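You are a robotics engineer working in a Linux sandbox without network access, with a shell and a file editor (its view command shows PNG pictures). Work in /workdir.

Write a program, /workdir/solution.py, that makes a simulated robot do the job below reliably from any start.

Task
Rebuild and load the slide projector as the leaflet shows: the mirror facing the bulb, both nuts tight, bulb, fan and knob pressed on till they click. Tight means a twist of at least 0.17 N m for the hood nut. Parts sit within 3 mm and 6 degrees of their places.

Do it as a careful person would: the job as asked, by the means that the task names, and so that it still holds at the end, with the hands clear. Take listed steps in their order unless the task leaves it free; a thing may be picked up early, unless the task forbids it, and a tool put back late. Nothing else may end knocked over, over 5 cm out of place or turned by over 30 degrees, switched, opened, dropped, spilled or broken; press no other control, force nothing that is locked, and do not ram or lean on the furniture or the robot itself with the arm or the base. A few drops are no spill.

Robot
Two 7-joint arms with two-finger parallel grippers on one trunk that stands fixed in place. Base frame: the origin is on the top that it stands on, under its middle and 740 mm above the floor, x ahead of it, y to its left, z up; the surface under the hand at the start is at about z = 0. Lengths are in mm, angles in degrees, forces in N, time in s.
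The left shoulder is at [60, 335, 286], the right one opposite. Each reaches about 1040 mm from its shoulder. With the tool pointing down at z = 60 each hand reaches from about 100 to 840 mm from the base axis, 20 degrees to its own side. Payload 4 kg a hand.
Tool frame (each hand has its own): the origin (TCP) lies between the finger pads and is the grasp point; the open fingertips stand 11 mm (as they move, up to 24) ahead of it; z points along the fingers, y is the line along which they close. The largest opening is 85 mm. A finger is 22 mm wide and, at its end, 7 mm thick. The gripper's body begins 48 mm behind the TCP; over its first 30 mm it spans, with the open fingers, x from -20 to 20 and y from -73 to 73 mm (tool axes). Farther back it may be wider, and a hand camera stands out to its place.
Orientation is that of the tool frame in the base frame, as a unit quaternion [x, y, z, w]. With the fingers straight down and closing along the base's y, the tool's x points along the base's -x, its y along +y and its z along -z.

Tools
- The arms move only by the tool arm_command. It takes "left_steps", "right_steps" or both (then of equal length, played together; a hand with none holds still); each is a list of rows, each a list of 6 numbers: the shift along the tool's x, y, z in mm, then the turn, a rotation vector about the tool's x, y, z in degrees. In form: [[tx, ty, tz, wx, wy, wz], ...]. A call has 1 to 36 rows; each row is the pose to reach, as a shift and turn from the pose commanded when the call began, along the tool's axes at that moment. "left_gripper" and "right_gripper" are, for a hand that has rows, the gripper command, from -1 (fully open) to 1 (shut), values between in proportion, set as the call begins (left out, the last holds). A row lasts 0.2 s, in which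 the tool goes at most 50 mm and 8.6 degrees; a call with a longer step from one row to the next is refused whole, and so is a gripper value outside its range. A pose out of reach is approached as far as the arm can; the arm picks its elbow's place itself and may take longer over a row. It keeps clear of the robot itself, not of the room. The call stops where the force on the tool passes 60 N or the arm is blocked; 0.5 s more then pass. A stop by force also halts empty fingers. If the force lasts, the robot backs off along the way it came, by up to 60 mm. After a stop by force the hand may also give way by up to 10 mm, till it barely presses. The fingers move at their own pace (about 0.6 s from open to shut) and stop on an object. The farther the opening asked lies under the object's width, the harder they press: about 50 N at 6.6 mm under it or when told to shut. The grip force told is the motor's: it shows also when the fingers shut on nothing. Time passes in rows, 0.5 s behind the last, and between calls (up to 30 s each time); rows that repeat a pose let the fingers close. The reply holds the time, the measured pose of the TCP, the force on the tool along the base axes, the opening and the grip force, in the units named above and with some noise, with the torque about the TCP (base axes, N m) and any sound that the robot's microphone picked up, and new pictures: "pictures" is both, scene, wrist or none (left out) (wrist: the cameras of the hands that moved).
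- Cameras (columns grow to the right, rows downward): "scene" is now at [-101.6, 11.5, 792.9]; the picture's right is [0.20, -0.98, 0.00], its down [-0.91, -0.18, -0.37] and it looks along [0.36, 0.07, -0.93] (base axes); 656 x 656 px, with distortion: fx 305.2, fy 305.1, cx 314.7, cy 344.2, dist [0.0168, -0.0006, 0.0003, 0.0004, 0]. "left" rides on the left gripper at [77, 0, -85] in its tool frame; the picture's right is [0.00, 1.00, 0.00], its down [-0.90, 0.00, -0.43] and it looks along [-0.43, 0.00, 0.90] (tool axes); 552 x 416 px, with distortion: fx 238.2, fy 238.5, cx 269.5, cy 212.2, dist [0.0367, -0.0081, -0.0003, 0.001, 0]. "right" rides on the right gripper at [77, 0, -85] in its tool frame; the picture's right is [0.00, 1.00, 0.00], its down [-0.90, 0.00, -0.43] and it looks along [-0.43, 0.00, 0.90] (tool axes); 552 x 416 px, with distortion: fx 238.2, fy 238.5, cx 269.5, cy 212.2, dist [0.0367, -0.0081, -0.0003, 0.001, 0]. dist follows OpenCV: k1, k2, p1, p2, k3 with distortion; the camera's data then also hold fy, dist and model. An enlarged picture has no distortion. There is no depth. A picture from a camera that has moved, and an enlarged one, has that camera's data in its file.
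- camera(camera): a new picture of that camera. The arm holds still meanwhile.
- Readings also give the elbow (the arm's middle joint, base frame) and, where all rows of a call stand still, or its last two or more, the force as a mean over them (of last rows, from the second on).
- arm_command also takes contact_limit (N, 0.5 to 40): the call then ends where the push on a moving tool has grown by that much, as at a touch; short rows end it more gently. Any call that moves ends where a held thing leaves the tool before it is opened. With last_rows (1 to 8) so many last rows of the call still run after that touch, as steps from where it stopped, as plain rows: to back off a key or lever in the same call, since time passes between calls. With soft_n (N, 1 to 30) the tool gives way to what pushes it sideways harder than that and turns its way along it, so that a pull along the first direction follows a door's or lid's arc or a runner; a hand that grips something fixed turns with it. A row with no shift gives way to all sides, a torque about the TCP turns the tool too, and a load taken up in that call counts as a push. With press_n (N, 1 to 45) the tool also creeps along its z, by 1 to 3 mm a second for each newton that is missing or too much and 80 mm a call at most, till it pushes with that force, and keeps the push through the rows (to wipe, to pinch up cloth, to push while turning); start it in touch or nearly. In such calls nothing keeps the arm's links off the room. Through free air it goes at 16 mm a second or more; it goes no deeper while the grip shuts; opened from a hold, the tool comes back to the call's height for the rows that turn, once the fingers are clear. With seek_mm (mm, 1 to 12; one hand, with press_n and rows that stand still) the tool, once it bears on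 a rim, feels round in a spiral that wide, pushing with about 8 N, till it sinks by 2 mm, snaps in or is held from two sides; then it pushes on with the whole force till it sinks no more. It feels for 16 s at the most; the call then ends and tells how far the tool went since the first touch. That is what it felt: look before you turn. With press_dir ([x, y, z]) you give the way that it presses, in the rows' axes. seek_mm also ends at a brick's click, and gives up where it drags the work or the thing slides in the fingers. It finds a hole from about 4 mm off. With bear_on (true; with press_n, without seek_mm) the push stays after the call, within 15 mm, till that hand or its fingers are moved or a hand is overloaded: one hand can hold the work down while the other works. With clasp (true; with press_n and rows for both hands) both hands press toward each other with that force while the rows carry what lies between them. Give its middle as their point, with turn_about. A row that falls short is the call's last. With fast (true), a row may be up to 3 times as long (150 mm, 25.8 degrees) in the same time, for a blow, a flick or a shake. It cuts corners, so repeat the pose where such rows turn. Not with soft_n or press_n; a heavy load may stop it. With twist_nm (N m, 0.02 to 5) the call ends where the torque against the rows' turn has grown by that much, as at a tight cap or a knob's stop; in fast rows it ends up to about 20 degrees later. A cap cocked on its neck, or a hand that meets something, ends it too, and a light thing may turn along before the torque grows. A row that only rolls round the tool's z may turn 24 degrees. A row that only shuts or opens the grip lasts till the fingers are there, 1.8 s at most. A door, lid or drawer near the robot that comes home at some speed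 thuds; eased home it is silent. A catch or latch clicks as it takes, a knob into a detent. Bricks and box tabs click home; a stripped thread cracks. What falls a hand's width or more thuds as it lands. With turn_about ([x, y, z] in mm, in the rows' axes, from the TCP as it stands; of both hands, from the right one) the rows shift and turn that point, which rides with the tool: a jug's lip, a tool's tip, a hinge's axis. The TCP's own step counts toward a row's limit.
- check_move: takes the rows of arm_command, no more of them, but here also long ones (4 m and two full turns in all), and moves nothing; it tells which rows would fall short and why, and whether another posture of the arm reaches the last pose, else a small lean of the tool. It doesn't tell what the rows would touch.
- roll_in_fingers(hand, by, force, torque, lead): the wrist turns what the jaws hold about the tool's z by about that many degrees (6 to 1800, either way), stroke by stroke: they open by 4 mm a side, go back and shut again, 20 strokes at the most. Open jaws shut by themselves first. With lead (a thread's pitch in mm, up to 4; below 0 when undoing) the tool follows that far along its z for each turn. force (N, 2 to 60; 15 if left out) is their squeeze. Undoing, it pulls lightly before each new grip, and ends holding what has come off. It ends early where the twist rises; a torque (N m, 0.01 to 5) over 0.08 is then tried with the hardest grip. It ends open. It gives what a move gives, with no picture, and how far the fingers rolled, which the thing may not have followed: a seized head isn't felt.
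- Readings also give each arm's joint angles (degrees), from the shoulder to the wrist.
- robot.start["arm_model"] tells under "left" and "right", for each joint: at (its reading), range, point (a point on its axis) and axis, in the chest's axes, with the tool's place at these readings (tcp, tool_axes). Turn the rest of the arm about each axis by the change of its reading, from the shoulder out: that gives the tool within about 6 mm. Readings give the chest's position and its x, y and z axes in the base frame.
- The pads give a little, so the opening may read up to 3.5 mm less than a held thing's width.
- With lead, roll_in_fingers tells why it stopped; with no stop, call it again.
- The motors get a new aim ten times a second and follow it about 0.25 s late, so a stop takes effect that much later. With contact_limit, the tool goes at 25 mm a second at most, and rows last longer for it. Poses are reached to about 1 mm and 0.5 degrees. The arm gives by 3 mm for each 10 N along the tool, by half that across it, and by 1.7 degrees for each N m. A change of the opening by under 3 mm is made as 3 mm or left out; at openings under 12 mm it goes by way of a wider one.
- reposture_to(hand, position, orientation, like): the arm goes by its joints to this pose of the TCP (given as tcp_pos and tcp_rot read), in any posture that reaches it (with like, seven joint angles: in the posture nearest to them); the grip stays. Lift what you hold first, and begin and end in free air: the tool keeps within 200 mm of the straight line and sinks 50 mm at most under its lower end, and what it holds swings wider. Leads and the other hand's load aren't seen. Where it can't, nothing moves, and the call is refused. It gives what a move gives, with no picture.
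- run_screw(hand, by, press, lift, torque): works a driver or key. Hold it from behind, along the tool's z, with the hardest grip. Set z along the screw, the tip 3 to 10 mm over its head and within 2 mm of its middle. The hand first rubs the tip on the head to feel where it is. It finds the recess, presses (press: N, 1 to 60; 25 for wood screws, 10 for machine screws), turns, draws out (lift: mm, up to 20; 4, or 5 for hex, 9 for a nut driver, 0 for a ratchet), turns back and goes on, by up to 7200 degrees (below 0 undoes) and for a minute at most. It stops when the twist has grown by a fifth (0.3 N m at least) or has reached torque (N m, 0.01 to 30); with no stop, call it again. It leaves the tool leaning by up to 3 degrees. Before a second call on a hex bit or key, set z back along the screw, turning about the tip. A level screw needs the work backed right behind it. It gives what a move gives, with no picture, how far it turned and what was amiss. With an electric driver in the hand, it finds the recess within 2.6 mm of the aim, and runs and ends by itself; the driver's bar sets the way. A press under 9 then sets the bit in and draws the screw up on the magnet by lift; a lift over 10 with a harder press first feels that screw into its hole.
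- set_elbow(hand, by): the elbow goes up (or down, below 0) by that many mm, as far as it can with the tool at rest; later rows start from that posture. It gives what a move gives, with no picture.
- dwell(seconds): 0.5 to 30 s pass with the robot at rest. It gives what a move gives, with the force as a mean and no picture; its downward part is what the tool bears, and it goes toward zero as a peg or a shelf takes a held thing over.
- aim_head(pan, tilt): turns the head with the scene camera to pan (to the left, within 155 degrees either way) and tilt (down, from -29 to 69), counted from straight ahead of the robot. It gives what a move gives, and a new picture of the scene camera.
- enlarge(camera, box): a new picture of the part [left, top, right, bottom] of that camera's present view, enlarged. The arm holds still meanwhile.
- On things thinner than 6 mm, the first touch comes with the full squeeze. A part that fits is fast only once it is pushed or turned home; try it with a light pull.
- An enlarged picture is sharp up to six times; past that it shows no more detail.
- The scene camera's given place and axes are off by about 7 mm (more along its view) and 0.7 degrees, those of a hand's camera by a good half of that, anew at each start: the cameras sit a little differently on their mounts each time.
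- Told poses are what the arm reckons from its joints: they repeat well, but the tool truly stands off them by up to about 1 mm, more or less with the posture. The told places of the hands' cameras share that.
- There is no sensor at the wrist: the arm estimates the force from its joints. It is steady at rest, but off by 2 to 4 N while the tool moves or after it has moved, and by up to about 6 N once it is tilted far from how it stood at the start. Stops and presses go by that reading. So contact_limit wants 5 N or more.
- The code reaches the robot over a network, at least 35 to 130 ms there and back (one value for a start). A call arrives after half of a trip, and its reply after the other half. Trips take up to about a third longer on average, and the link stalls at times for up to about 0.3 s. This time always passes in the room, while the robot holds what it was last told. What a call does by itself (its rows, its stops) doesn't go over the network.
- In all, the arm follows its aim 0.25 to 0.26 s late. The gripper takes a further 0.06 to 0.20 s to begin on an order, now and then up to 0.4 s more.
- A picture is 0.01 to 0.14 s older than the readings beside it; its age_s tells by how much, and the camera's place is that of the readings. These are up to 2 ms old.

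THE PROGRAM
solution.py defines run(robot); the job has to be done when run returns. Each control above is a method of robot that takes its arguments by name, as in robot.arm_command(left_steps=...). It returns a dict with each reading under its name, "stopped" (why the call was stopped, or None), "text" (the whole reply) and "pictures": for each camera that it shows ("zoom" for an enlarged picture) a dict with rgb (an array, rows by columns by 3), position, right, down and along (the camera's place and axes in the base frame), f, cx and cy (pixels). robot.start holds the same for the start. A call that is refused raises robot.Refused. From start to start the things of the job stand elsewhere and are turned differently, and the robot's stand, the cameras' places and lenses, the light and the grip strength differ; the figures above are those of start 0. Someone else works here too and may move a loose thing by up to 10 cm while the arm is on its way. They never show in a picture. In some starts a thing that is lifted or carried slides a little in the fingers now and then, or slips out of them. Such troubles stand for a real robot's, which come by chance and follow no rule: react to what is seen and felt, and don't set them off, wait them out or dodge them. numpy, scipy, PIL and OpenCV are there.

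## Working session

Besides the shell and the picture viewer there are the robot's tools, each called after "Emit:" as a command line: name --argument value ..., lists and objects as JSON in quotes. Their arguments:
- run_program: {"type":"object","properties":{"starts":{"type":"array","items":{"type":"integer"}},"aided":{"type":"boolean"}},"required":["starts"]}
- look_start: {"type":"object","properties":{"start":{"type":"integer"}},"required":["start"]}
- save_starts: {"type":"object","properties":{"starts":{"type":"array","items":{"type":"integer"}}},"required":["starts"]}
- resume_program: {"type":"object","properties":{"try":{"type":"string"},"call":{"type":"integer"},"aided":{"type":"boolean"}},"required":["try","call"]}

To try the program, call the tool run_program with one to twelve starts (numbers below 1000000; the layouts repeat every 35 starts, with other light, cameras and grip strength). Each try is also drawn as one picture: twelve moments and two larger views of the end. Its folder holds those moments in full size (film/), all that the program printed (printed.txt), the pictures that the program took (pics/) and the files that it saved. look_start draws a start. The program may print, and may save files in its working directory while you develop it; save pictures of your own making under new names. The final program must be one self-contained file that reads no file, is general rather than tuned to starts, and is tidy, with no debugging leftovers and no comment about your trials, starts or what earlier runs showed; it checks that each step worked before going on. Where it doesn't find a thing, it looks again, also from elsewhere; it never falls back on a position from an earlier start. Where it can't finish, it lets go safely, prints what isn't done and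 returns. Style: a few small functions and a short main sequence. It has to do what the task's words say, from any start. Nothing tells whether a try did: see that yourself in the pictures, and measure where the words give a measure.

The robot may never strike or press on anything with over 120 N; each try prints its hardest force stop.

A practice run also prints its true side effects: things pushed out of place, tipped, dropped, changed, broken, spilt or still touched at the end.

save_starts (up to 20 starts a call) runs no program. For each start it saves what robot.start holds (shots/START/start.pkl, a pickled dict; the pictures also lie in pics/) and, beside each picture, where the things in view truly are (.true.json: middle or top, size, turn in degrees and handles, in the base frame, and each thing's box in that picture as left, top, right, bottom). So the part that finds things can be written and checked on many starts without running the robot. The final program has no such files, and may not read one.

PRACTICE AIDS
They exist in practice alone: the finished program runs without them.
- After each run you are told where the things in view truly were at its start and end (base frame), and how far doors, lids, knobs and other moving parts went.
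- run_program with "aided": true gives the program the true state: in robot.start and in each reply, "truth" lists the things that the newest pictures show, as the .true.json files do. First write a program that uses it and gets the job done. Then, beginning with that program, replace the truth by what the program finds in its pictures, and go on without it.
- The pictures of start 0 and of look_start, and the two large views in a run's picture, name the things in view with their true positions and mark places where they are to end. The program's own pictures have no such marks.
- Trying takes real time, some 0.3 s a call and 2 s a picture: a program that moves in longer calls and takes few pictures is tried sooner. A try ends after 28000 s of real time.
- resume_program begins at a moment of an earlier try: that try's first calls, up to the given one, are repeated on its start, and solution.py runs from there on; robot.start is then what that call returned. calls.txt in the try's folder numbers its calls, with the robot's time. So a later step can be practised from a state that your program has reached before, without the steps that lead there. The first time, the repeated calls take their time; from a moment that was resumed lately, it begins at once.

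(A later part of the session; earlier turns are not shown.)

```bash
cd /workdir && sed -i "s/elif w\[0\]=='gap': /elif w[0]=='gap' and w[1][0]=='(': /" sm && grep -m2 '^gap' runs/020_start8/log.txt; ./sm 020
```

```text
gap (0, 0) 1.21 [-0.02  0.61  1.21] 
gap (0, 0) 6.56 [0.66 0.73 6.56] 
020_start0  #48| fan:l6 g1.8 p16:1.0 p30:0.1! i1.26/-0.1 #69| bulb:l3 <<the left arm fell short>> #77|
020_start1  #48| fan:l0 g0.3 p16:1.5 p30:0.3! i1.13/-0.0 #69| bulb:r10* bulb:l1 g6.1 g6.3 g0.3 p16:2.1 p30:1.0! i0.58/-0.9 #114| mirr:r21 g-0.9 i1.15/-0.6 #132| rear:l16 g17.4 g-0.8 i0.75/-0.6 #154| heat:l16 g18.9 g8.6 p16:0.4 i0.87/-1.4 #179| fron:r21 g-0.6 i0.99/-0.3 #196| hood:l7 hood:l7 g6.8 p16:-0.7 i1.19/-0.9 #220| rear:r0 g6.0 g-0.4 R890 R900 R373 i0.99/-0.2 #248| fron:r0 g0.2 R900 R900 R321 i1.11/0.8 #270| knob:r0 g1.4 p16:0.7 p30:-0.1! i1.15/1.1 #292| lens:r0 g0.0 i1.04/-0.1 #309| maga:l0 <<it slipped out of the fingers>> #317|
020_start3  #48| fan:l2 g1.8 p16:0.2 p30:-1.1! i1.08/-0.1 #70| bulb:r15* bulb:l1 g6.2 g-0.3 p16:-0.3 p30:-1.6! i0.71/-0.7 #112| mirr:l30 g-1.6 i1.01/-0.4 #128| rear:l30 g-0.1 i0.64/-0.5 #144| heat:l14 g-0.5 i1.07/-0.5 #160| fron:l14 g-0.6 i0.87/-0.3 #176| hood:l0 hood:l4 g1.3 i1.00/0.5 #195| rear:r2 g-0.8 R910 R720 R516 i1.04/-1.1 #218| fron:r0 g0.0 R850 R900 R424 i1.10/-0.2 #241| knob:r0 g1.3 p16:1.6 p30:0.5! i1.13/1.0 #262| lens:r7 g0.7 i0.91/0.5 #278| maga:r0 g3.2 i0.94/1.3 #294| whit:l0 g1.1 i0.55/-0.3 #311| blue:l0 g0.9 i0.49/0.1 #327| yell:l0 g22.9 g1.2 i0.79/0.3 #348| gree:l0 g1.6 i0.62/-0.2 #364| red:l0 g1.1 i0.61/0.7 #380| oran:l0 g1.3 i0.69/-0.2 #396|
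020_start4  #48| fan:l4 g1.7 p16:0.5 p30:-0.6! i1.10/-0.1 #69| bulb:r15* bulb:l1 g5.7 g-1.6 i0.61/-1.7 #105| mirr:r29 g-2.1 i1.11/-0.3 #123| rear:l30 g-0.3 i0.57/-0.5 #140| heat:l16 g-0.3 i1.02/-0.1 #156| fron:l23 g-0.5 i1.03/-0.6 #172| hood:l0 hood:l9 g0.4 i1.09/0.1 #191| rear:r0 <<it slipped out of the fingers>> #199| #201| fron:r0 g6.0 g-0.0 R940 R900 R296 i1.15/0.0 #228| knob:r0 g1.3 p16:1.0 p30:0.0! i1.13/1.0 #249| lens:r7 g-0.7 i0.80/0.4 #265| maga:l0 <<it slipped out of the fingers>> #272|
020_start6  #47| fan:l2 g1.2 p16:-0.5 p30:-1.7! i1.13/0.7 #69| bulb:r13* bulb:l1 <<the left arm fell short>> #90|
020_start7  #48| fan:l0 g1.4 p16:1.9 p30:0.7! i1.23/0.8 #69| bulb:l0 g6.9 g-0.0 p16:0.3! i0.65/-1.0 #97| mirr:l35 g18.2 g18.7 g-1.1 i0.94/-0.1 #122| rear:l28 g-0.6 i0.90/-0.7 #139| heat:l14 g0.2 i1.03/0.0 #155| fron:l14 g-3.1 i1.05/-0.4 #171| hood:l0 hood:l7 g-1.5 i1.10/-1.9 #189| rear:l0 g-1.1 R970 R900 R295 i1.04/-2.4 #211| fron:r2 g-0.1 R880 R900 R373 i1.22/0.3 #234| knob:r0 g9.7 g10.1 g11.0 g10.8 g11.1 g10.5 g11.0 g10.8 g10.9 g11.0 g10.7 g9.3 <<the knob does not go in>> #282|
020_start8  #47| fan:l0 g1.2 p16:0.8 p30:-0.1! i1.16/0.0 #68| bulb:l0 g6.5 g6.6 g6.8 g6.7 g6.4 g6.5 g6.8 g6.5 g6.5 g0.1 p16:0.7 p30:-0.3! i0.60/-1.0 #121| mirr:l25 g19.0 g-0.6 i1.15/-0.5 #142| rear:l18 g-1.0 i0.86/2.9 p16:-0.5 i0.73/-0.7 #164| heat:l18 g-0.8 i1.02/-0.2 #180| fron:l18 g18.7 g-0.8 i0.91/-0.8 #201| hood:l7 g-0.4 i1.06/-0.6 #217| rear:l0 g-0.1 R940 R900 R322 i1.18/-0.4 #239| fron:l0 g-0.2 R980 R900 R269 i1.12/-0.3 #262| knob:r0 g1.5 p16:1.0 p30:-0.2! i1.11/1.2 #284| lens:r0 g-0.0 i0.99/-0.3 #300| maga:r0 g5.3 i0.89/-1.8 #316| whit:l0 <<the left arm was stopped: stopped in row 4 (left hand): the force on t>> #328|
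020_start9  #48| fan:r4 g9.7 g1.4 p16:0.6 p30:-0.6! i1.10/0.0 #77| bulb:l15* bulb:r1 g-0.1 p16:0.2 p30:0.2 p40:-1.1! i0.69/-0.8 #112| mirr:r28 g-1.0 i1.09/-0.6 #128| rear:l16 g-0.7 i1.07/-0.3 #145| heat:l16 g-0.2 i1.03/-0.1 #161| fron:r14 g-1.3 i0.74/-0.2 #178| hood:l0 g-0.1 i1.07/-0.3 #196| rear:r0 g7.2 g0.1 R920 R900 R321 i0.86/0.2 #224| fron:r4 g0.0 R900 R900 R360 i1.16/0.0 #246| knob:r0 g1.4 p16:0.7 p30:-0.4! i1.11/1.6 #267| lens:r2 g-0.2 i0.98/-0.3 #283| maga:r0 g2.6 i0.88/2.3 p16:-0.3 i1.03/1.4 #306| whit:l0 g21.5 g21.4 g21.3 g21.4 g-0.1 i0.37/-0.4 #337| blue:l0 g21.6 g21.3 g21.5 g21.5 g-0.3 i0.25/-0.5 #367| yell:l0 g21.0 g21.4 g21.5 g21.6 g-0.4 i0.34/0.2 #397| gree:l0 g21.2 g21.5 g21.3 g21.2 g-0.4 i0.45/13.4 p16:-0.4 i0.65/0.9 #433| red:l0 g21.6 g21.2 g21.5 g21.5 g-0.3 i0.29/14.1 p16:-0.3 i0.52/-0.1 #469| oran:l0 g21.2 g20.9 g20.9 g21.0 g-0.7 i0.54/-0.2 #499|
```

```bash
cd /workdir; ls; wc -l src/*.py
```

```text
__pycache__
ba.py
bodyP.pkl
build.py
calib.pkl
devv.py
dm
ed.py
eng.py
fitbody.py
fitparts.py
gt.pkl
kin.py
lg
lib0.py
mkstates.py
mont.py
pics
runs
shots
sm
solution.py
src
start0
t1.py
t10.py
t11.py
t12.py
t13.py
t14.py
t15.py
t16.py
t2.py
t3.py
t4.py
t5.py
t6.py
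t7.py
t8.py
t9.py
tmp
views2.pkl
x1.py
x2.py
   83 src/a_geo.py
  203 src/b_shapes.py
  254 src/c_vision.py
  218 src/d_things.py
  114 src/e_arms.py
  291 src/f_job.py
   93 src/z_dev.py
 1256 total
```

```bash
cd /workdir; cat src/a_geo.py src/b_shapes.py
```

```text
"""Rebuild and load the slide projector. Lengths are in mm, angles in degrees, poses 4 x 4 matrices."""
import itertools
from functools import cached_property, lru_cache

import cv2
import numpy as np
from numpy.linalg import inv, norm
from scipy.optimize import linear_sum_assignment
from scipy.spatial.transform import Rotation


class Trouble(Exception):
    """A step did not go as planned."""


# ---------------------------------------------------------------- poses

def shift(x=0, y=0, z=0):
    T = np.eye(4)
    T[:3, 3] = x, y, z
    return T


def twist(v):
    """The pose with shift v[:3] and rotation vector v[3:]."""
    T = shift(*v[:3])
    T[:3, :3] = cv2.Rodrigues(np.radians(np.array(v[3:], float)))[0]
    return T


def untwist(T):
    return np.r_[T[:3, 3], Rotation.from_matrix(T[:3, :3]).as_rotvec(degrees=True)]


def turn(x=0, y=0, z=0):
    return twist([0, 0, 0, x, y, z])


def at(point, T=np.eye(4)):
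    """The orientation of T, placed at point."""
    T = T.copy()
    T[:3, 3] = point
    return T


def apply(T, points):
    return np.asarray(points) @ T[:3, :3].T + T[:3, 3]


def down(yaw=0, tilt=0):
    """The tool pointing down, turned by yaw and leaning by tilt about its closing line."""
    return turn(z=yaw) @ turn(y=180 + tilt)


UPPER_ARM, FOREARM, HAND = 421, 314.4, 309.5


def shoulder(side):
    return np.array([60, 335 * side, 286])


def wrist(side, T):
    """The way from the shoulder to the wrist for the tool at T."""
    return T[:3, 3] - HAND * T[:3, 2] - shoulder(side)


def joints(side, T):
    """The joint angles that reach T with the elbow up."""
    x, y, z = wrist(side, T)
    span = np.clip(norm([x, y, z]), 120, 735)
    heading = np.degrees(np.arctan2(y, x))
    bend = 180 - np.degrees(np.arccos((UPPER_ARM ** 2 + FOREARM ** 2 - span ** 2) / (2 * UPPER_ARM * FOREARM)))
    lift = np.degrees(np.arctan2(norm([x, y]), z) - np.arccos((UPPER_ARM ** 2 + span ** 2 - FOREARM ** 2) / (2 * UPPER_ARM * span)))
    R = inv(turn(z=heading) @ turn(y=lift + bend)) @ T @ turn(z=180)
    a, b, c = np.degrees([np.arctan2(R[1, 2], R[0, 2]), np.arccos(np.clip(R[2, 2], -1, 1)), np.arctan2(R[2, 1], -R[2, 0])])
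    return np.array([-side * heading, lift, 0, bend, side * a, b, side * c])


def tool_pose(side, q):
    """The tool's pose at joint angles q."""
    elbow = shift(*shoulder(side)) @ turn(z=-side * q[0]) @ turn(y=q[1]) @ shift(z=UPPER_ARM) @ turn(z=side * q[2])
    return (elbow @ turn(y=q[3]) @ shift(z=FOREARM) @ turn(z=side * q[4]) @ turn(y=q[5])
            @ turn(z=side * q[6] + 180) @ shift(z=HAND))


# ---------------------------------------------------------------- shapes

class Shape:
    """Painted quads, with the edges between them and the normals on both sides of each edge."""

    def __init__(self, *arrays):
        self.quads, self.normals, self.paints, self.edges, self.sides, self.marked = self.arrays = arrays

    def __add__(self, other):
        return union([self, other])

    def moved(self, T):
        R = T[:3, :3].T
        return Shape(apply(T, self.quads), self.normals @ R, self.paints, apply(T, self.edges), self.sides @ R, self.marked)

    @cached_property
    def corners(self):
        """The outermost points."""
        points = self.quads.reshape(-1, 3)
        return np.unique(points[(points @ np.transpose(list(itertools.product((-1, 0, 1), repeat=3)))).argmax(0)], axis=0)

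    def painted(self, paint):
        return Shape(self.quads, self.normals, np.full(len(self.paints), paint), *self.arrays[3:])

    def scatter(self, count=None, gap=None):
        """Points spread over the surface, with their normals and paints."""
        a, b, c, d = self.quads.transpose(1, 0, 2)
        area = np.cumsum(norm(np.cross(c - a, d - b), axis=1) / 2)
        count = count or int(area[-1] / gap ** 2)
        face = np.searchsorted(area, (np.arange(count) + .5) / count * area[-1])
        u, v = (np.arange(count) * [[.7548777], [.5698403]] % 1)[..., None]
        points = (a[face] * (1 - u) + b[face] * u) * (1 - v) + (d[face] * (1 - u) + c[face] * u) * v
        return points, self.normals[face], self.paints[face]


def union(shapes):
    return Shape(*map(np.concatenate, zip(*(shape.arrays for shape in shapes))))


def skin(rings, paints):
    """The surface over a stack of rings of points, with one paint or one for each band."""
    rings = np.array(rings, float)
    ahead = np.roll(rings, -1, 1)
    quads = np.stack([rings[:-1], ahead[:-1], ahead[1:], rings[1:]], 2)
    N = np.cross(quads[:, :, 2] - quads[:, :, 0], quads[:, :, 3] - quads[:, :, 1])
    N /= norm(N, axis=2, keepdims=True)
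    paints = np.broadcast_to(np.array(paints.split())[:, None], N.shape[:2])
    edges = np.r_[np.stack([rings[:-1], rings[1:]], 2), np.stack([rings, ahead], 2)]
    sides = np.r_[np.stack([np.roll(N, 1, 1), N], 2), np.stack([np.r_[N[:1], N], np.r_[N, N[-1:]]], 2)]
    marked = (sides[:, :, 0] * sides[:, :, 1]).sum(2) < .8
    marked[len(N):] |= np.r_[paints, [[''] * N.shape[1]]] != np.r_[[[''] * N.shape[1]], paints]
    real = norm(edges[:, :, 0] - edges[:, :, 1], axis=2) > 1e-3
    return Shape(quads.reshape(-1, 4, 3), N.reshape(-1, 3), paints.ravel(), edges[real], sides[real], marked[real])


def lathe(profile, paints, n=32):
    """A body of revolution about z; the profile of (radius, height) runs up the outside."""
    a = np.linspace(0, 2 * np.pi, n, endpoint=False)
    return skin([np.c_[r * np.cos(a), r * np.sin(a), z + 0 * a] for r, z in profile], paints)


def slab(x, y, profile, paints):
    """Like lathe, for a rectangle of half sizes x and y; the profile gives (inset, height)."""
    corners = np.array([[1, 1], [-1, 1], [-1, -1], [1, -1]])
    return skin([np.c_[corners * np.maximum([x - inset, y - inset], 0) * (inset < 99), [z] * 4] for inset, z in profile], paints)


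def block(x0, x1, y0, y1, z0, z1, paint):
    return slab((x1 - x0) / 2, (y1 - y0) / 2, [(99, z0), (0, z0), (0, z1), (99, z1)], paint).moved(shift((x0 + x1) / 2, (y0 + y1) / 2))


def ridge(x0, x1, y0, y1, z0, z1, bevels, paint):
    """A block without a bottom, whose top is bevelled at its (x0, x1, y0, y1) sides."""
    foot = np.array([x0, x1, y0, y1], float)
    top = foot + np.multiply(bevels, [1, -1, 1, -1])
    levels = (foot, z0), (foot, z1 - 1.6 * max(bevels)), (top, z1), (np.repeat([x0 + x1, y0 + y1], 2) / 2, z1)
    return skin([np.c_[r[[1, 0, 0, 1]], r[[3, 3, 2, 2]], [z] * 4] for r, z in levels], paint)


def twice(shape):
    return shape + shape.moved(turn(z=180))


def tray(length, width, height, slots, gap, paint):
    """Side walls and the dividers between slots, for a rack or the magazine."""
    ends = np.r_[-length, np.repeat(slots, 2) + np.tile([-gap, gap], len(slots)), length].reshape(-1, 2)
    dividers = union(ridge(a, b, 3 - width, width - 3, 0, height, (2, 2, 0, 0), paint) for a, b in ends)
    return dividers + twice(ridge(-length, length, width - 3, width, 0, height, (0, 0, 1.8, 0), paint))


def plate(thickness, size, paint, back, front):
    """A square frame that stands across x, with a flat pane on each face."""
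    t, s = thickness / 2, size / 2
    return (block(-s, s, -s, s, -t, t, paint) + back.moved(turn(x=180) @ shift(z=t + .05))
            + front.moved(shift(z=t + .05))).moved(turn(y=90))


def disc(radius, paint):
    return lathe([(radius, 0), (0, 0)], paint, 24)


def patch(x, y, paint):
    return slab(x, y, [(0, 0), (99, 0)], paint)


ALONG_X = turn(y=90)
AXIS = 40
FAN_SHAFT, SOCKET, KNOB_SHAFT, FRAME = (-116, AXIS), (-49, AXIS), (99, -55), (-36, -56)
STUDS = (-135, 74), (15, 3)
OPTIC_SLOTS = -77, -21, 3, 27
SLIDE_SLOTS = np.arange(-45, 46, 18)

SHAFT = lathe([(8, 40), (8, 44), (3, 44), (3, 54), (2, 55), (0, 55)], 'grey grey steel steel steel', 20)
POSTS = twice(ridge(-6.43, 6.43, 23.5, 26.57, 40, 60, (0, 0, 1.2, 0), 'steel')
              + ridge(3.35, 6.43, 19.5, 23.5, 40, 60, (1.2, 0, 0, 0), 'steel')
              + ridge(-6.43, -3.35, 19.5, 23.5, 40, 60, (0, 1.2, 0, 0), 'steel'))
BASE = slab(150, 95, [(0, 1), (0, 36.5), (.9, 38.7), (2.2, 39.7), (4, 40), (99, 40)], 'beige')
FITTINGS = union([
    SHAFT.moved(shift(*FAN_SHAFT)), SHAFT.moved(shift(*KNOB_SHAFT)),
    lathe([(11, 40), (11, 48), (6.25, 48), (6.25, 40), (0, 40)], 'white white any any').moved(shift(*SOCKET)),
    *(POSTS.moved(shift(x, AXIS)) for x in OPTIC_SLOTS),
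    *(lathe([(2.8, 40), (2.8, 114), (2, 115), (0, 115)], 'steel', 16).moved(shift(*stud)) for stud in STUDS),
    block(49, 55, 10, 22, 40, 94, 'grey'), block(49, 55, 58, 70, 40, 94, 'grey'),
    block(49, 55, 22, 58, 79, 94, 'grey'), block(49, 55, 22, 58, 40, 51, 'grey'),
    lathe([(20.45, 73.1), (25.2, 73.1), (25.2, 109.2), (20.45, 109.2), (20.45, 73.1)], 'grey').moved(shift(0, AXIS, 65) @ ALONG_X),
    slab(59.8, 33.2, [(0, 40), (0, 48), (2.5, 48), (4, 46.5), (4, 40)], 'grey').moved(shift(*FRAME))])

FAN = lathe([(0, 0), (22, 0), (22, 3), (8, 3), (8, 31), (7, 32), (0, 32)], 'orange') + union(
    block(8, 21.5, -.7, .7, 3, 15, 'orange').moved(turn(z=45 * i)) for i in range(8))
BULB = lathe([(0, 0), (4, 0), (6, 2), (6, 14), (9, 18), (9, 42), (7, 46), (0, 46)], 'steel steel steel cream cream cream cream')
KNOB = lathe([(0, 0), (14, 0), (14, 16.5), (12.5, 18), (10, 18), (0, 18)], 'black black black black steel')
NUT = lathe([(3.3, 0), (7, 0), (7, 4), (12.3, 4), (12.3, 14), (3.3, 14), (3.3, 0)], 'brass brass brass brass brass any')
LENS = lathe([(0, -35), (18.5, -35), (20, -33.5), (20, 9), (23.45, 9), (23.45, 34), (22.45, 35), (17.8, 35), (0, 35)],
             'steel steel steel black black black black any').moved(ALONG_X)
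HOOD_HOLES = union(disc(3.8, 'black').moved(shift(*hole, 62.05)) for hole in ((-81.5, 34), (68.5, -37)))
HOOD = union([
    block(-94.75, 94.75, -47.1, 47.1, 59, 62, 'grey'), block(-94.75, -91.75, -44.1, 44.1, 0, 59, 'grey'),
    block(-94.75, 94.75, 44.1, 47.1, 0, 59, 'grey'), block(-94.75, 94.75, -47.1, -44.1, 0, 59, 'grey'),
    slab(30, 12, [(0, 62), (0, 80), (99, 80)], 'any white'),
    *(patch(1.75, 8.4, 'black').moved(shift(6.75 * i - 23.6, 0, 80.05)) for i in range(8)),
    HOOD_HOLES])
MAGAZINE = tray(55, 28.55, 25.7, SLIDE_SLOTS, 1.9, 'pale') + union(
    patch(3.5, 25.5, 'black').moved(shift(x, 0, 25)) for x in SLIDE_SLOTS)
SLIDES = {colour: plate(3, 50, colour, patch(12, 18, 'any'), patch(12, 18, 'any'))
          for colour in ('white', 'blue', 'yellow', 'green', 'red', 'orange')}
MIRROR = plate(6, 46, 'red', disc(18, 'black'), disc(18, 'any'))
FILTER = plate(6, 46, 'green', disc(18, 'any'), disc(18, 'any'))
CONDENSER = plate(6, 46, 'black', disc(18, 'any'), disc(18, 'any'))
SLIDE_RACK_SLOTS, OPTIC_RACK_SLOTS = np.arange(-80, 81, 32), np.arange(-54, 55, 36)
SLIDE_RACK = tray(93.7, 28.5, 20, SLIDE_RACK_SLOTS, 1.9, 'wood')
OPTIC_RACK = tray(73.5, 26.5, 20, OPTIC_RACK_SLOTS, 3.4, 'wood')
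STAND = lathe([(22, 0), (22, 5), (12, 5), (12, 14), (6, 14), (0, 14)], 'wood wood wood wood any')
CRADLE = block(-30.7, 30.7, -23.7, 23.7, 0, 4, 'wood') + union(block(-30.7, 5, y, y + 8, 4, 14, 'wood') for y in (-23.7, 15.7))
LEAFLET = slab(1.5, 212, [(0, z) for z in np.linspace(0, 302, 16)], 'paper').moved(turn(y=30)) + block(3, 200, -212, 212, 0, 2, 'paper')
MAST = -25, 0
TRUNK = union([lathe([(50, 0), (50, 75), (0, 75)], 'any', 16), block(-60, 45, -30, 30, 75, 130, 'any'),
               lathe([(25, 130), (25, 700)], 'any', 8).moved(shift(*MAST)),
               *(lathe([(48, 0), (52, 330), (0, 330)], 'any', 16).moved(shift(60, y)) for y in (-335, 335))])


def fingertip(opening):
    """How far the fingers end ahead of the TCP."""
    return np.interp(opening, [0, 25, 45, 60, 75, 85], [24, 24, 22, 19, 15, 11])


def hand_boxes(opening):
    """Boxes round the fingers, gripper, camera and wrist in the tool frame, as x0, x1, y0, y1, z0, z1."""
    h, tip = opening / 2, fingertip(opening)
    finger = [(-11, 11, h, h + 7, tip - 38, tip), (-7.5, 7.5, h + 7, h + 13, tip - 40, tip - 6),
              (-18, 18, h, h + 31, tip - 55, tip - 38), (-20, 20, 0, 62 + h / 3, -90, tip - 47)]
    return np.array(finger + [(a, b, -d, -c, e, f) for a, b, c, d, e, f in finger]
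                    + [(-46, 46, -46, 46, -350, -85), (-57, 98, -18, 18, -117, -80), (0, 80, -45, 45, -165, -135)])


@lru_cache
def hand_points(opening):
    """Points all over the hand in the tool frame, close-set on the fingers."""
    boxes = [block(*box, 'any') for box in hand_boxes(opening)]
    return np.vstack([np.r_[box.corners, box.scatter(gap=2.5 if box.corners[:, 2].max() > -22 else 7)[0]] for box in boxes])


class Relief:
    """How high a shape stands over the table, in cells of 1 mm, with margins of several widths round it."""
    CORNER, SIZE, MARGINS = (-300, -1000), (1300, 2000), (0, 1, 3, 8, 15)

    def __init__(self, shape):
        heights = np.zeros(self.SIZE[::-1], np.float32)
        tops = shape.quads[..., 2].max(1)
        for i in np.argsort(tops):
            cv2.fillConvexPoly(heights, np.int32((shape.quads[i, :, :2] - self.CORNER) * 16), float(tops[i]), shift=4)
        self.heights = {margin: cv2.dilate(heights, cv2.getStructuringElement(cv2.MORPH_ELLIPSE, (2 * margin + 1,) * 2))
                        for margin in self.MARGINS}

    def cells(self, points):
        return tuple(np.clip(points[:, :2] - self.CORNER + .5, 0, np.subtract(self.SIZE, 1)).astype(int).T[::-1])

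    def under(self, points, margin):
        return self.heights[margin][self.cells(points)]

    def clearance(self, points, margin):
        return (points[:, 2] - self.under(points, margin)).min()
```

```bash
cd /workdir; cat src/c_vision.py
```

```text
# ---------------------------------------------------------------- pictures

CAMERA = shift(77, 0, -85) @ turn(y=-25.55) @ turn(z=90)
RANDOM = np.random.default_rng(0)
PAINTS = {  # mean and spread of brightness, warmth and greenness, counted from the blue mat's
    'any': (0, 99, 0, 99, 0, 99), 'mat': (-.1, .5, 0, .1, 0, .04),
    'beige': (.15, .4, .5, .06, .03, .03), 'paper': (.2, .6, .45, .08, .02, .04),
    'grey': (-.35, .35, .31, .06, -.01, .03), 'pale': (0, .3, .32, .06, 0, .03), 'black': (-1.1, .45, .35, .2, -.01, .05),
    'white': (.3, .45, .44, .12, 0, .04), 'cream': (.5, .3, .47, .08, .03, .03), 'steel': (.25, .55, .37, .12, 0, .03),
    'wood': (-.4, .45, 1, .17, .04, .05), 'brass': (0, .8, 1.3, .55, .3, .14), 'orange': (-.5, .6, 1.8, .35, .03, .1),
    'green': (-.6, .6, .45, .25, .38, .16), 'red': (-.6, .6, 1.35, .25, -.28, .12),
    'blue': (-.5, .6, -.4, .25, -.08, .08), 'yellow': (-.2, .6, 1.7, .35, .42, .14), 'glare': (.85, .3, .45, .2, .05, .08)}


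def paint_numbers(paints):
    return np.array([list(PAINTS).index(paint) for paint in paints], int)


def tones(rgb):
    """Brightness, warmth and greenness of colours."""
    return np.log(rgb + 6) @ np.float32([[1 / 3, 1, -.5], [1 / 3, 0, 1], [1 / 3, -1, -.5]])


def mat_tone(pictures):
    """The tone of the mat, the bluest thing in pictures of the table."""
    seen = np.vstack([tones(picture.rgb[::8, ::8]).reshape(-1, 3) for picture in pictures])
    return np.median(seen[seen[:, 1] < np.percentile(seen[:, 1], 35)], 0)


class Picture:
    """An enlarged picture of a hand camera, with the state of the hand that carried it."""

    def __init__(self, data, arm):
        self.arm, self.f, self.centre = arm, data['f'], np.array([data['cx'], data['cy']])
        self.rgb = cv2.GaussianBlur(data['rgb'].astype(np.float32), (0, 0), .8)
        axes = np.eye(4)
        axes[:3, :3] = Rotation.from_matrix(np.transpose([data['right'], data['down'], data['along']])).as_matrix()
        self.tool = at(arm.pose[:3, 3], axes @ inv(CAMERA))
        self.fingers = union(block(*box, 'any') for box in hand_boxes(arm.opening)[[0, 1, 2, 4, 5, 6]] + [-1, 1] * 3)
        self.expect([])

    @property
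    def view(self):
        """From the base frame to the camera's."""
        return inv(self.tool @ self.arm.eye)

    @cached_property
    def fits(self):
        """How well each paint fits each pixel, from 0 to 1."""
        seen = tones(self.rgb) - self.arm.mat
        fits = {name: np.exp(-np.square((seen - np.float32(paint[::2])) / np.float32(paint[1::2])) @ np.float32([.3] * 3))
                for name, paint in PAINTS.items()}
        fits['brass'] = np.maximum(fits['brass'], .8 * fits['glare'])
        return np.array(list(fits.values()), np.float16)

    def explained(self, row, column):
        return self.fits[self.paint[row, column], row, column]

    def pixels(self, points):
        return points[..., :2] / np.maximum(points[..., 2:], 1) * self.f + self.centre

    def inside(self, pixels):
        height, width = self.rgb.shape[:2]
        return (pixels[..., 0] > 2) & (pixels[..., 1] > 2) & (pixels[..., 0] < width - 3) & (pixels[..., 1] < height - 3)

    def lookup(self, points):
        """The rows and columns of points in the camera's frame, and whether they are in free sight."""
        pixels = self.pixels(points)
        inside = self.inside(pixels)
        column, row = np.moveaxis((pixels * inside[..., None] + .5).astype(int), -1, 0)
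        return row, column, inside & (points[..., 2] < self.depth[row, column] + 2)

    def expect(self, shapes):
        """Draw the depth and the paint that the fingers and these shapes in the base frame should show."""
        size = np.array(self.rgb.shape[1::-1])
        self.depth, self.paint = np.full(size[::-1], 1e4, np.float32), np.zeros(size[::-1], int)
        seen = union([self.fingers.moved(self.tool), *shapes]).moved(self.view)
        corners, distance = self.pixels(seen.quads), (seen.normals * seen.quads[:, 0]).sum(1)
        low, high = np.clip(corners.min(1), 0, size).astype(int), np.clip(corners.max(1) + 2, 0, size).astype(int)
        for i in np.flatnonzero((distance < -.1) & (high > low).all(1) & (seen.quads[..., 2].min(1) > 5)):
            area = np.s_[low[i, 1]:high[i, 1], low[i, 0]:high[i, 0]]
            row, column = np.ogrid[area]
            slope = seen.normals[i] @ [[1, 0, -self.centre[0]], [0, 1, -self.centre[1]], [0, 0, self.f]]
            depth = distance[i] * self.f / np.minimum(slope[0] * column + slope[1] * row + slope[2], -1e-6)
            mask = cv2.fillConvexPoly(np.zeros(depth.shape, np.uint8), np.int32((corners[i] - low[i]) * 16), 1, shift=4)
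            mask = (mask > 0) & (depth < self.depth[area])
            self.depth[area][mask], self.paint[area][mask] = depth[mask], list(PAINTS).index(seen.paints[i])


def hidden(points, shape):
    """Which points the shape hides from a camera at the origin."""
    depth = (shape.normals * shape.quads[:, 0]).sum(1)
    quads, normals, depth = shape.quads[depth < 0], shape.normals[depth < 0], depth[depth < 0]
    behind = (1 - depth / np.minimum(points @ normals.T, -1e-9)) * norm(points, axis=1)[:, None] > .4
    for i in range(4):
        behind &= points @ np.cross(quads[:, i], quads[:, i - 3]).T <= 1e-7
    return behind.any(1)


def outline(picture, shape, T):
    """Points on the edges of shape that show when it is at T in the camera's frame, and the normals there."""
    seen = shape.moved(T)
    front = (seen.sides * seen.edges[:, :1]).sum(2) < 0
    shows = (front[:, 0] != front[:, 1]) | (front[:, 0] & shape.marked)
    edges = seen.edges[shows & (seen.edges[:, :, 2].min(1) > 20)]
    ends = picture.pixels(edges)
    run = ends[:, 1] - ends[:, 0]
    length = np.r_[0, np.cumsum(norm(run, axis=1))]
    marks = np.arange(2, length[-1], 5)
    edge = np.searchsorted(length, marks) - 1
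    share = ((marks - length[edge]) / np.diff(length)[edge])[:, None]
    points = edges[edge, 0] * (1 - share) + edges[edge, 1] * share
    keep = np.flatnonzero(picture.lookup(points)[2])
    keep = keep[~hidden(points[keep], seen)]
    run = run[edge[keep]]
    return apply(inv(T), points[keep]), run[:, ::-1] * [1, -1] / norm(run, axis=1, keepdims=True)


def nearest_edges(picture, pixels, across, reach):
    """How far across from each pixel the picture has an edge, and how clear that edge is."""
    steps = np.arange(-reach - 1.5, reach + 1.6, .5)
    line = pixels[:, None] + across[:, None] * steps[:, None]
    along = across[:, None, ::-1] * [1.5, -1.5]
    colours = sum(cv2.remap(picture.rgb, (line + k * along).astype(np.float32), None, cv2.INTER_LINEAR,
                            borderMode=cv2.BORDER_REPLICATE) for k in (-1, 0, 1)) / 3
    slope = norm(colours[:, 4:] - colours[:, :-4], axis=2)
    before, here, after = slope[:, :-2], slope[:, 1:-1], slope[:, 2:]
    merit = (here > before) * (here >= after) * np.sqrt(here) * np.exp(-(steps[3:-3] / reach) ** 2)
    best = np.arange(len(pixels)), merit.argmax(1)
    offset = steps[3:-3][best[1]] + .25 * (before - after)[best] / np.minimum((before - 2 * here + after)[best], -1e-6)
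    return offset, np.clip((here[best] - 5) / 12, 0, 1) * (merit[best] > 0)


def align(shape, pictures, place, spread, reaches):
    """Fit the edges of shape to the pictures.

    place(x, picture) is the shape's pose in the camera's frame, for parameters x that lie within about
    spread of zero. reaches are the distances in mm to look for edges, round by round. Gives x, its
    covariance and the share of the outline that was found.
    """
    x, prior = np.zeros(len(spread)), np.diag(1. / np.square(spread))
    for reach in reaches:
        rows = []
        for picture in pictures:
            points, across = outline(picture, shape, place(x, picture))
            if len(points):
                seen = apply(place(x, picture), points)
                pixels = picture.pixels(seen)
                span = np.clip(reach * picture.f / np.median(seen[:, 2]), 2, 30)
                slopes = [((picture.pixels(apply(place(x + step, picture), points)) - pixels) * across).sum(1) * 1e3
                          for step in np.eye(len(x)) * 1e-3]
                rows.append(np.c_[(*slopes, *nearest_edges(picture, pixels, across, span), [span] * len(points))])
        if not rows:
            return x, inv(prior), 0
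        rows = np.vstack(rows)
        J, (offset, clear, span), step = rows[:, :-3], rows[:, -3:].T, 0 * x
        for k in range(8):
            weight = clear / (1 + ((offset - J @ step) / (span * (.25 + .5 ** (k + 1)))) ** 2) ** 2 / 4
            certainty = J.T @ (J * weight[:, None]) + prior
            step = np.linalg.solve(certainty, J.T @ (weight * offset) - prior @ x)
        x = x + step
    return x, inv(certainty), (clear * (abs(offset - J @ step) < span / 2)).sum() / (len(clear) + 8)


def likeness(shape, poses, pictures, count, exact=False):
    """For each pose, how much better the shape there explains the pictures' colours than what was expected."""
    points, normals, paints = shape.scatter(count)
    points, normals, paints = (a[paints != 'any'] for a in (np.float32(points), np.float32(normals), paints))
    paints = paint_numbers(paints)
    gain, weight = np.zeros((2, len(poses)))
    for picture in pictures:
        T = np.float32(picture.view @ poses)
        near = np.flatnonzero(picture.inside(picture.pixels(T[:, :3, :3] @ points.mean(0) + T[:, :3, 3])) | (len(T) < 999))
        R = T[near, :3, :3].transpose(0, 2, 1)
        seen = points @ R + T[near, None, :3, 3]
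        row, column, free = picture.lookup(seen)
        if exact:
            free &= [~hidden(S, shape.moved(U)) for S, U in zip(seen, T)]
        facing = np.maximum(-(normals @ R * seen).sum(2) / seen[..., 2], 0) * free
        better = (picture.fits[paints, row, column] - picture.explained(row, column)) * (picture.paint[row, column] > 0)
        gain[near] += (facing * better).sum(1)
        weight[near] += facing.sum(1)
    return gain / (weight + .05 * len(points))


def spill(shape, poses, pictures):
    """For each pose, how much of what lies just outside the shape's outline is not as expected."""
    compass = np.array([(np.cos(a), np.sin(a)) for a in np.arange(.1, 6.3, np.pi / 6)])
    odd, total = np.zeros((2, len(poses)))
    for picture in pictures:
        T = picture.view @ poses
        seen = shape.corners @ T[:, :3, :3].transpose(0, 2, 1) + T[:, None, :3, 3]
        rim = np.take_along_axis(seen, (picture.pixels(seen) @ compass.T).argmax(1)[..., None], 1)
        row, column, free = picture.lookup(rim + np.c_[compass * 4, [0] * len(compass)])
        odd += (free * (1 - picture.explained(row, column))).sum(1)
        total += free.sum(1)
    return (odd + 1) / (total + 2)


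def jitter(poses, middle, spread):
    """The poses, shifted and turned at random about the shape's middle along the base's axes."""
    steps = RANDOM.normal(size=(len(poses), 6)) * spread
    R = Rotation.from_rotvec(steps[:, 3:], degrees=True).as_matrix() @ poses[:, :3, :3]
    poses = poses.copy()
    poses[:, :3, 3] += steps[:, :3] + (poses[:, :3, :3] - R) @ middle
    poses[:, :3, :3] = R
    return poses


def distinct(poses, rating, middle, gap, count):
    """The best poses, leaving out near copies of better ones."""
    places, best, left = poses[:, :3, :3] @ middle + poses[:, :3, 3], [], np.argsort(-rating)
    while len(left) and len(best) < count:
        best.append(left[0])
        turned = norm(poses[left, :3, :3] - poses[left[0], :3, :3], axis=(1, 2)) > 1
        left = left[turned | (norm(places[left] - places[left[0]], axis=1) > gap)]
    return poses[best]


def search(shape, seeds, pictures, spread):
    """The likeliest few poses of shape, bred from the seeds by steps of about spread."""
    middle = shape.corners.mean(0)
    for count, keep in ((16, 15000), (80, 900)):
        if len(seeds) > keep:
            parts = np.array_split(seeds, len(seeds) // 9999 + 1)
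            seeds = seeds[np.argsort(-np.concatenate([likeness(shape, part, pictures, count) for part in parts]))[:keep]]

    def rate(poses):
        return likeness(shape, poses, pictures, 400) - spill(shape, poses, pictures) / 2

    poses = distinct(seeds, rate(seeds), middle, 4 * spread[0], 10)
    for scale in (1, 1, .6, .6, .3, .3, .15):
        brood = jitter(np.repeat(poses, 30, 0), middle, np.multiply(spread, scale))
        brood[::30] = poses
        rating = rate(brood).reshape(-1, 30)
        poses = brood[np.arange(0, len(brood), 30) + rating.argmax(1)]
    return distinct(poses, rating.max(1), middle, 2 * spread[0], 4)


def vote(points, pictures, measure):
    """The mean of measure(picture, row, column) over the pictures that show each point."""
    total, count = np.zeros((2, *points.shape[:-1]))
    for picture in pictures:
        row, column, free = picture.lookup(apply(picture.view, points))
        total += free * measure(picture, row, column)
        count += free
    return total / np.maximum(count, 1)


def grid(low, high, step, z=0):
    x, y = np.meshgrid(np.arange(low[0], high[0], step), np.arange(low[1], high[1], step), indexing='ij')
    return np.stack([x, y, np.full(x.shape, z)], -1)
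```

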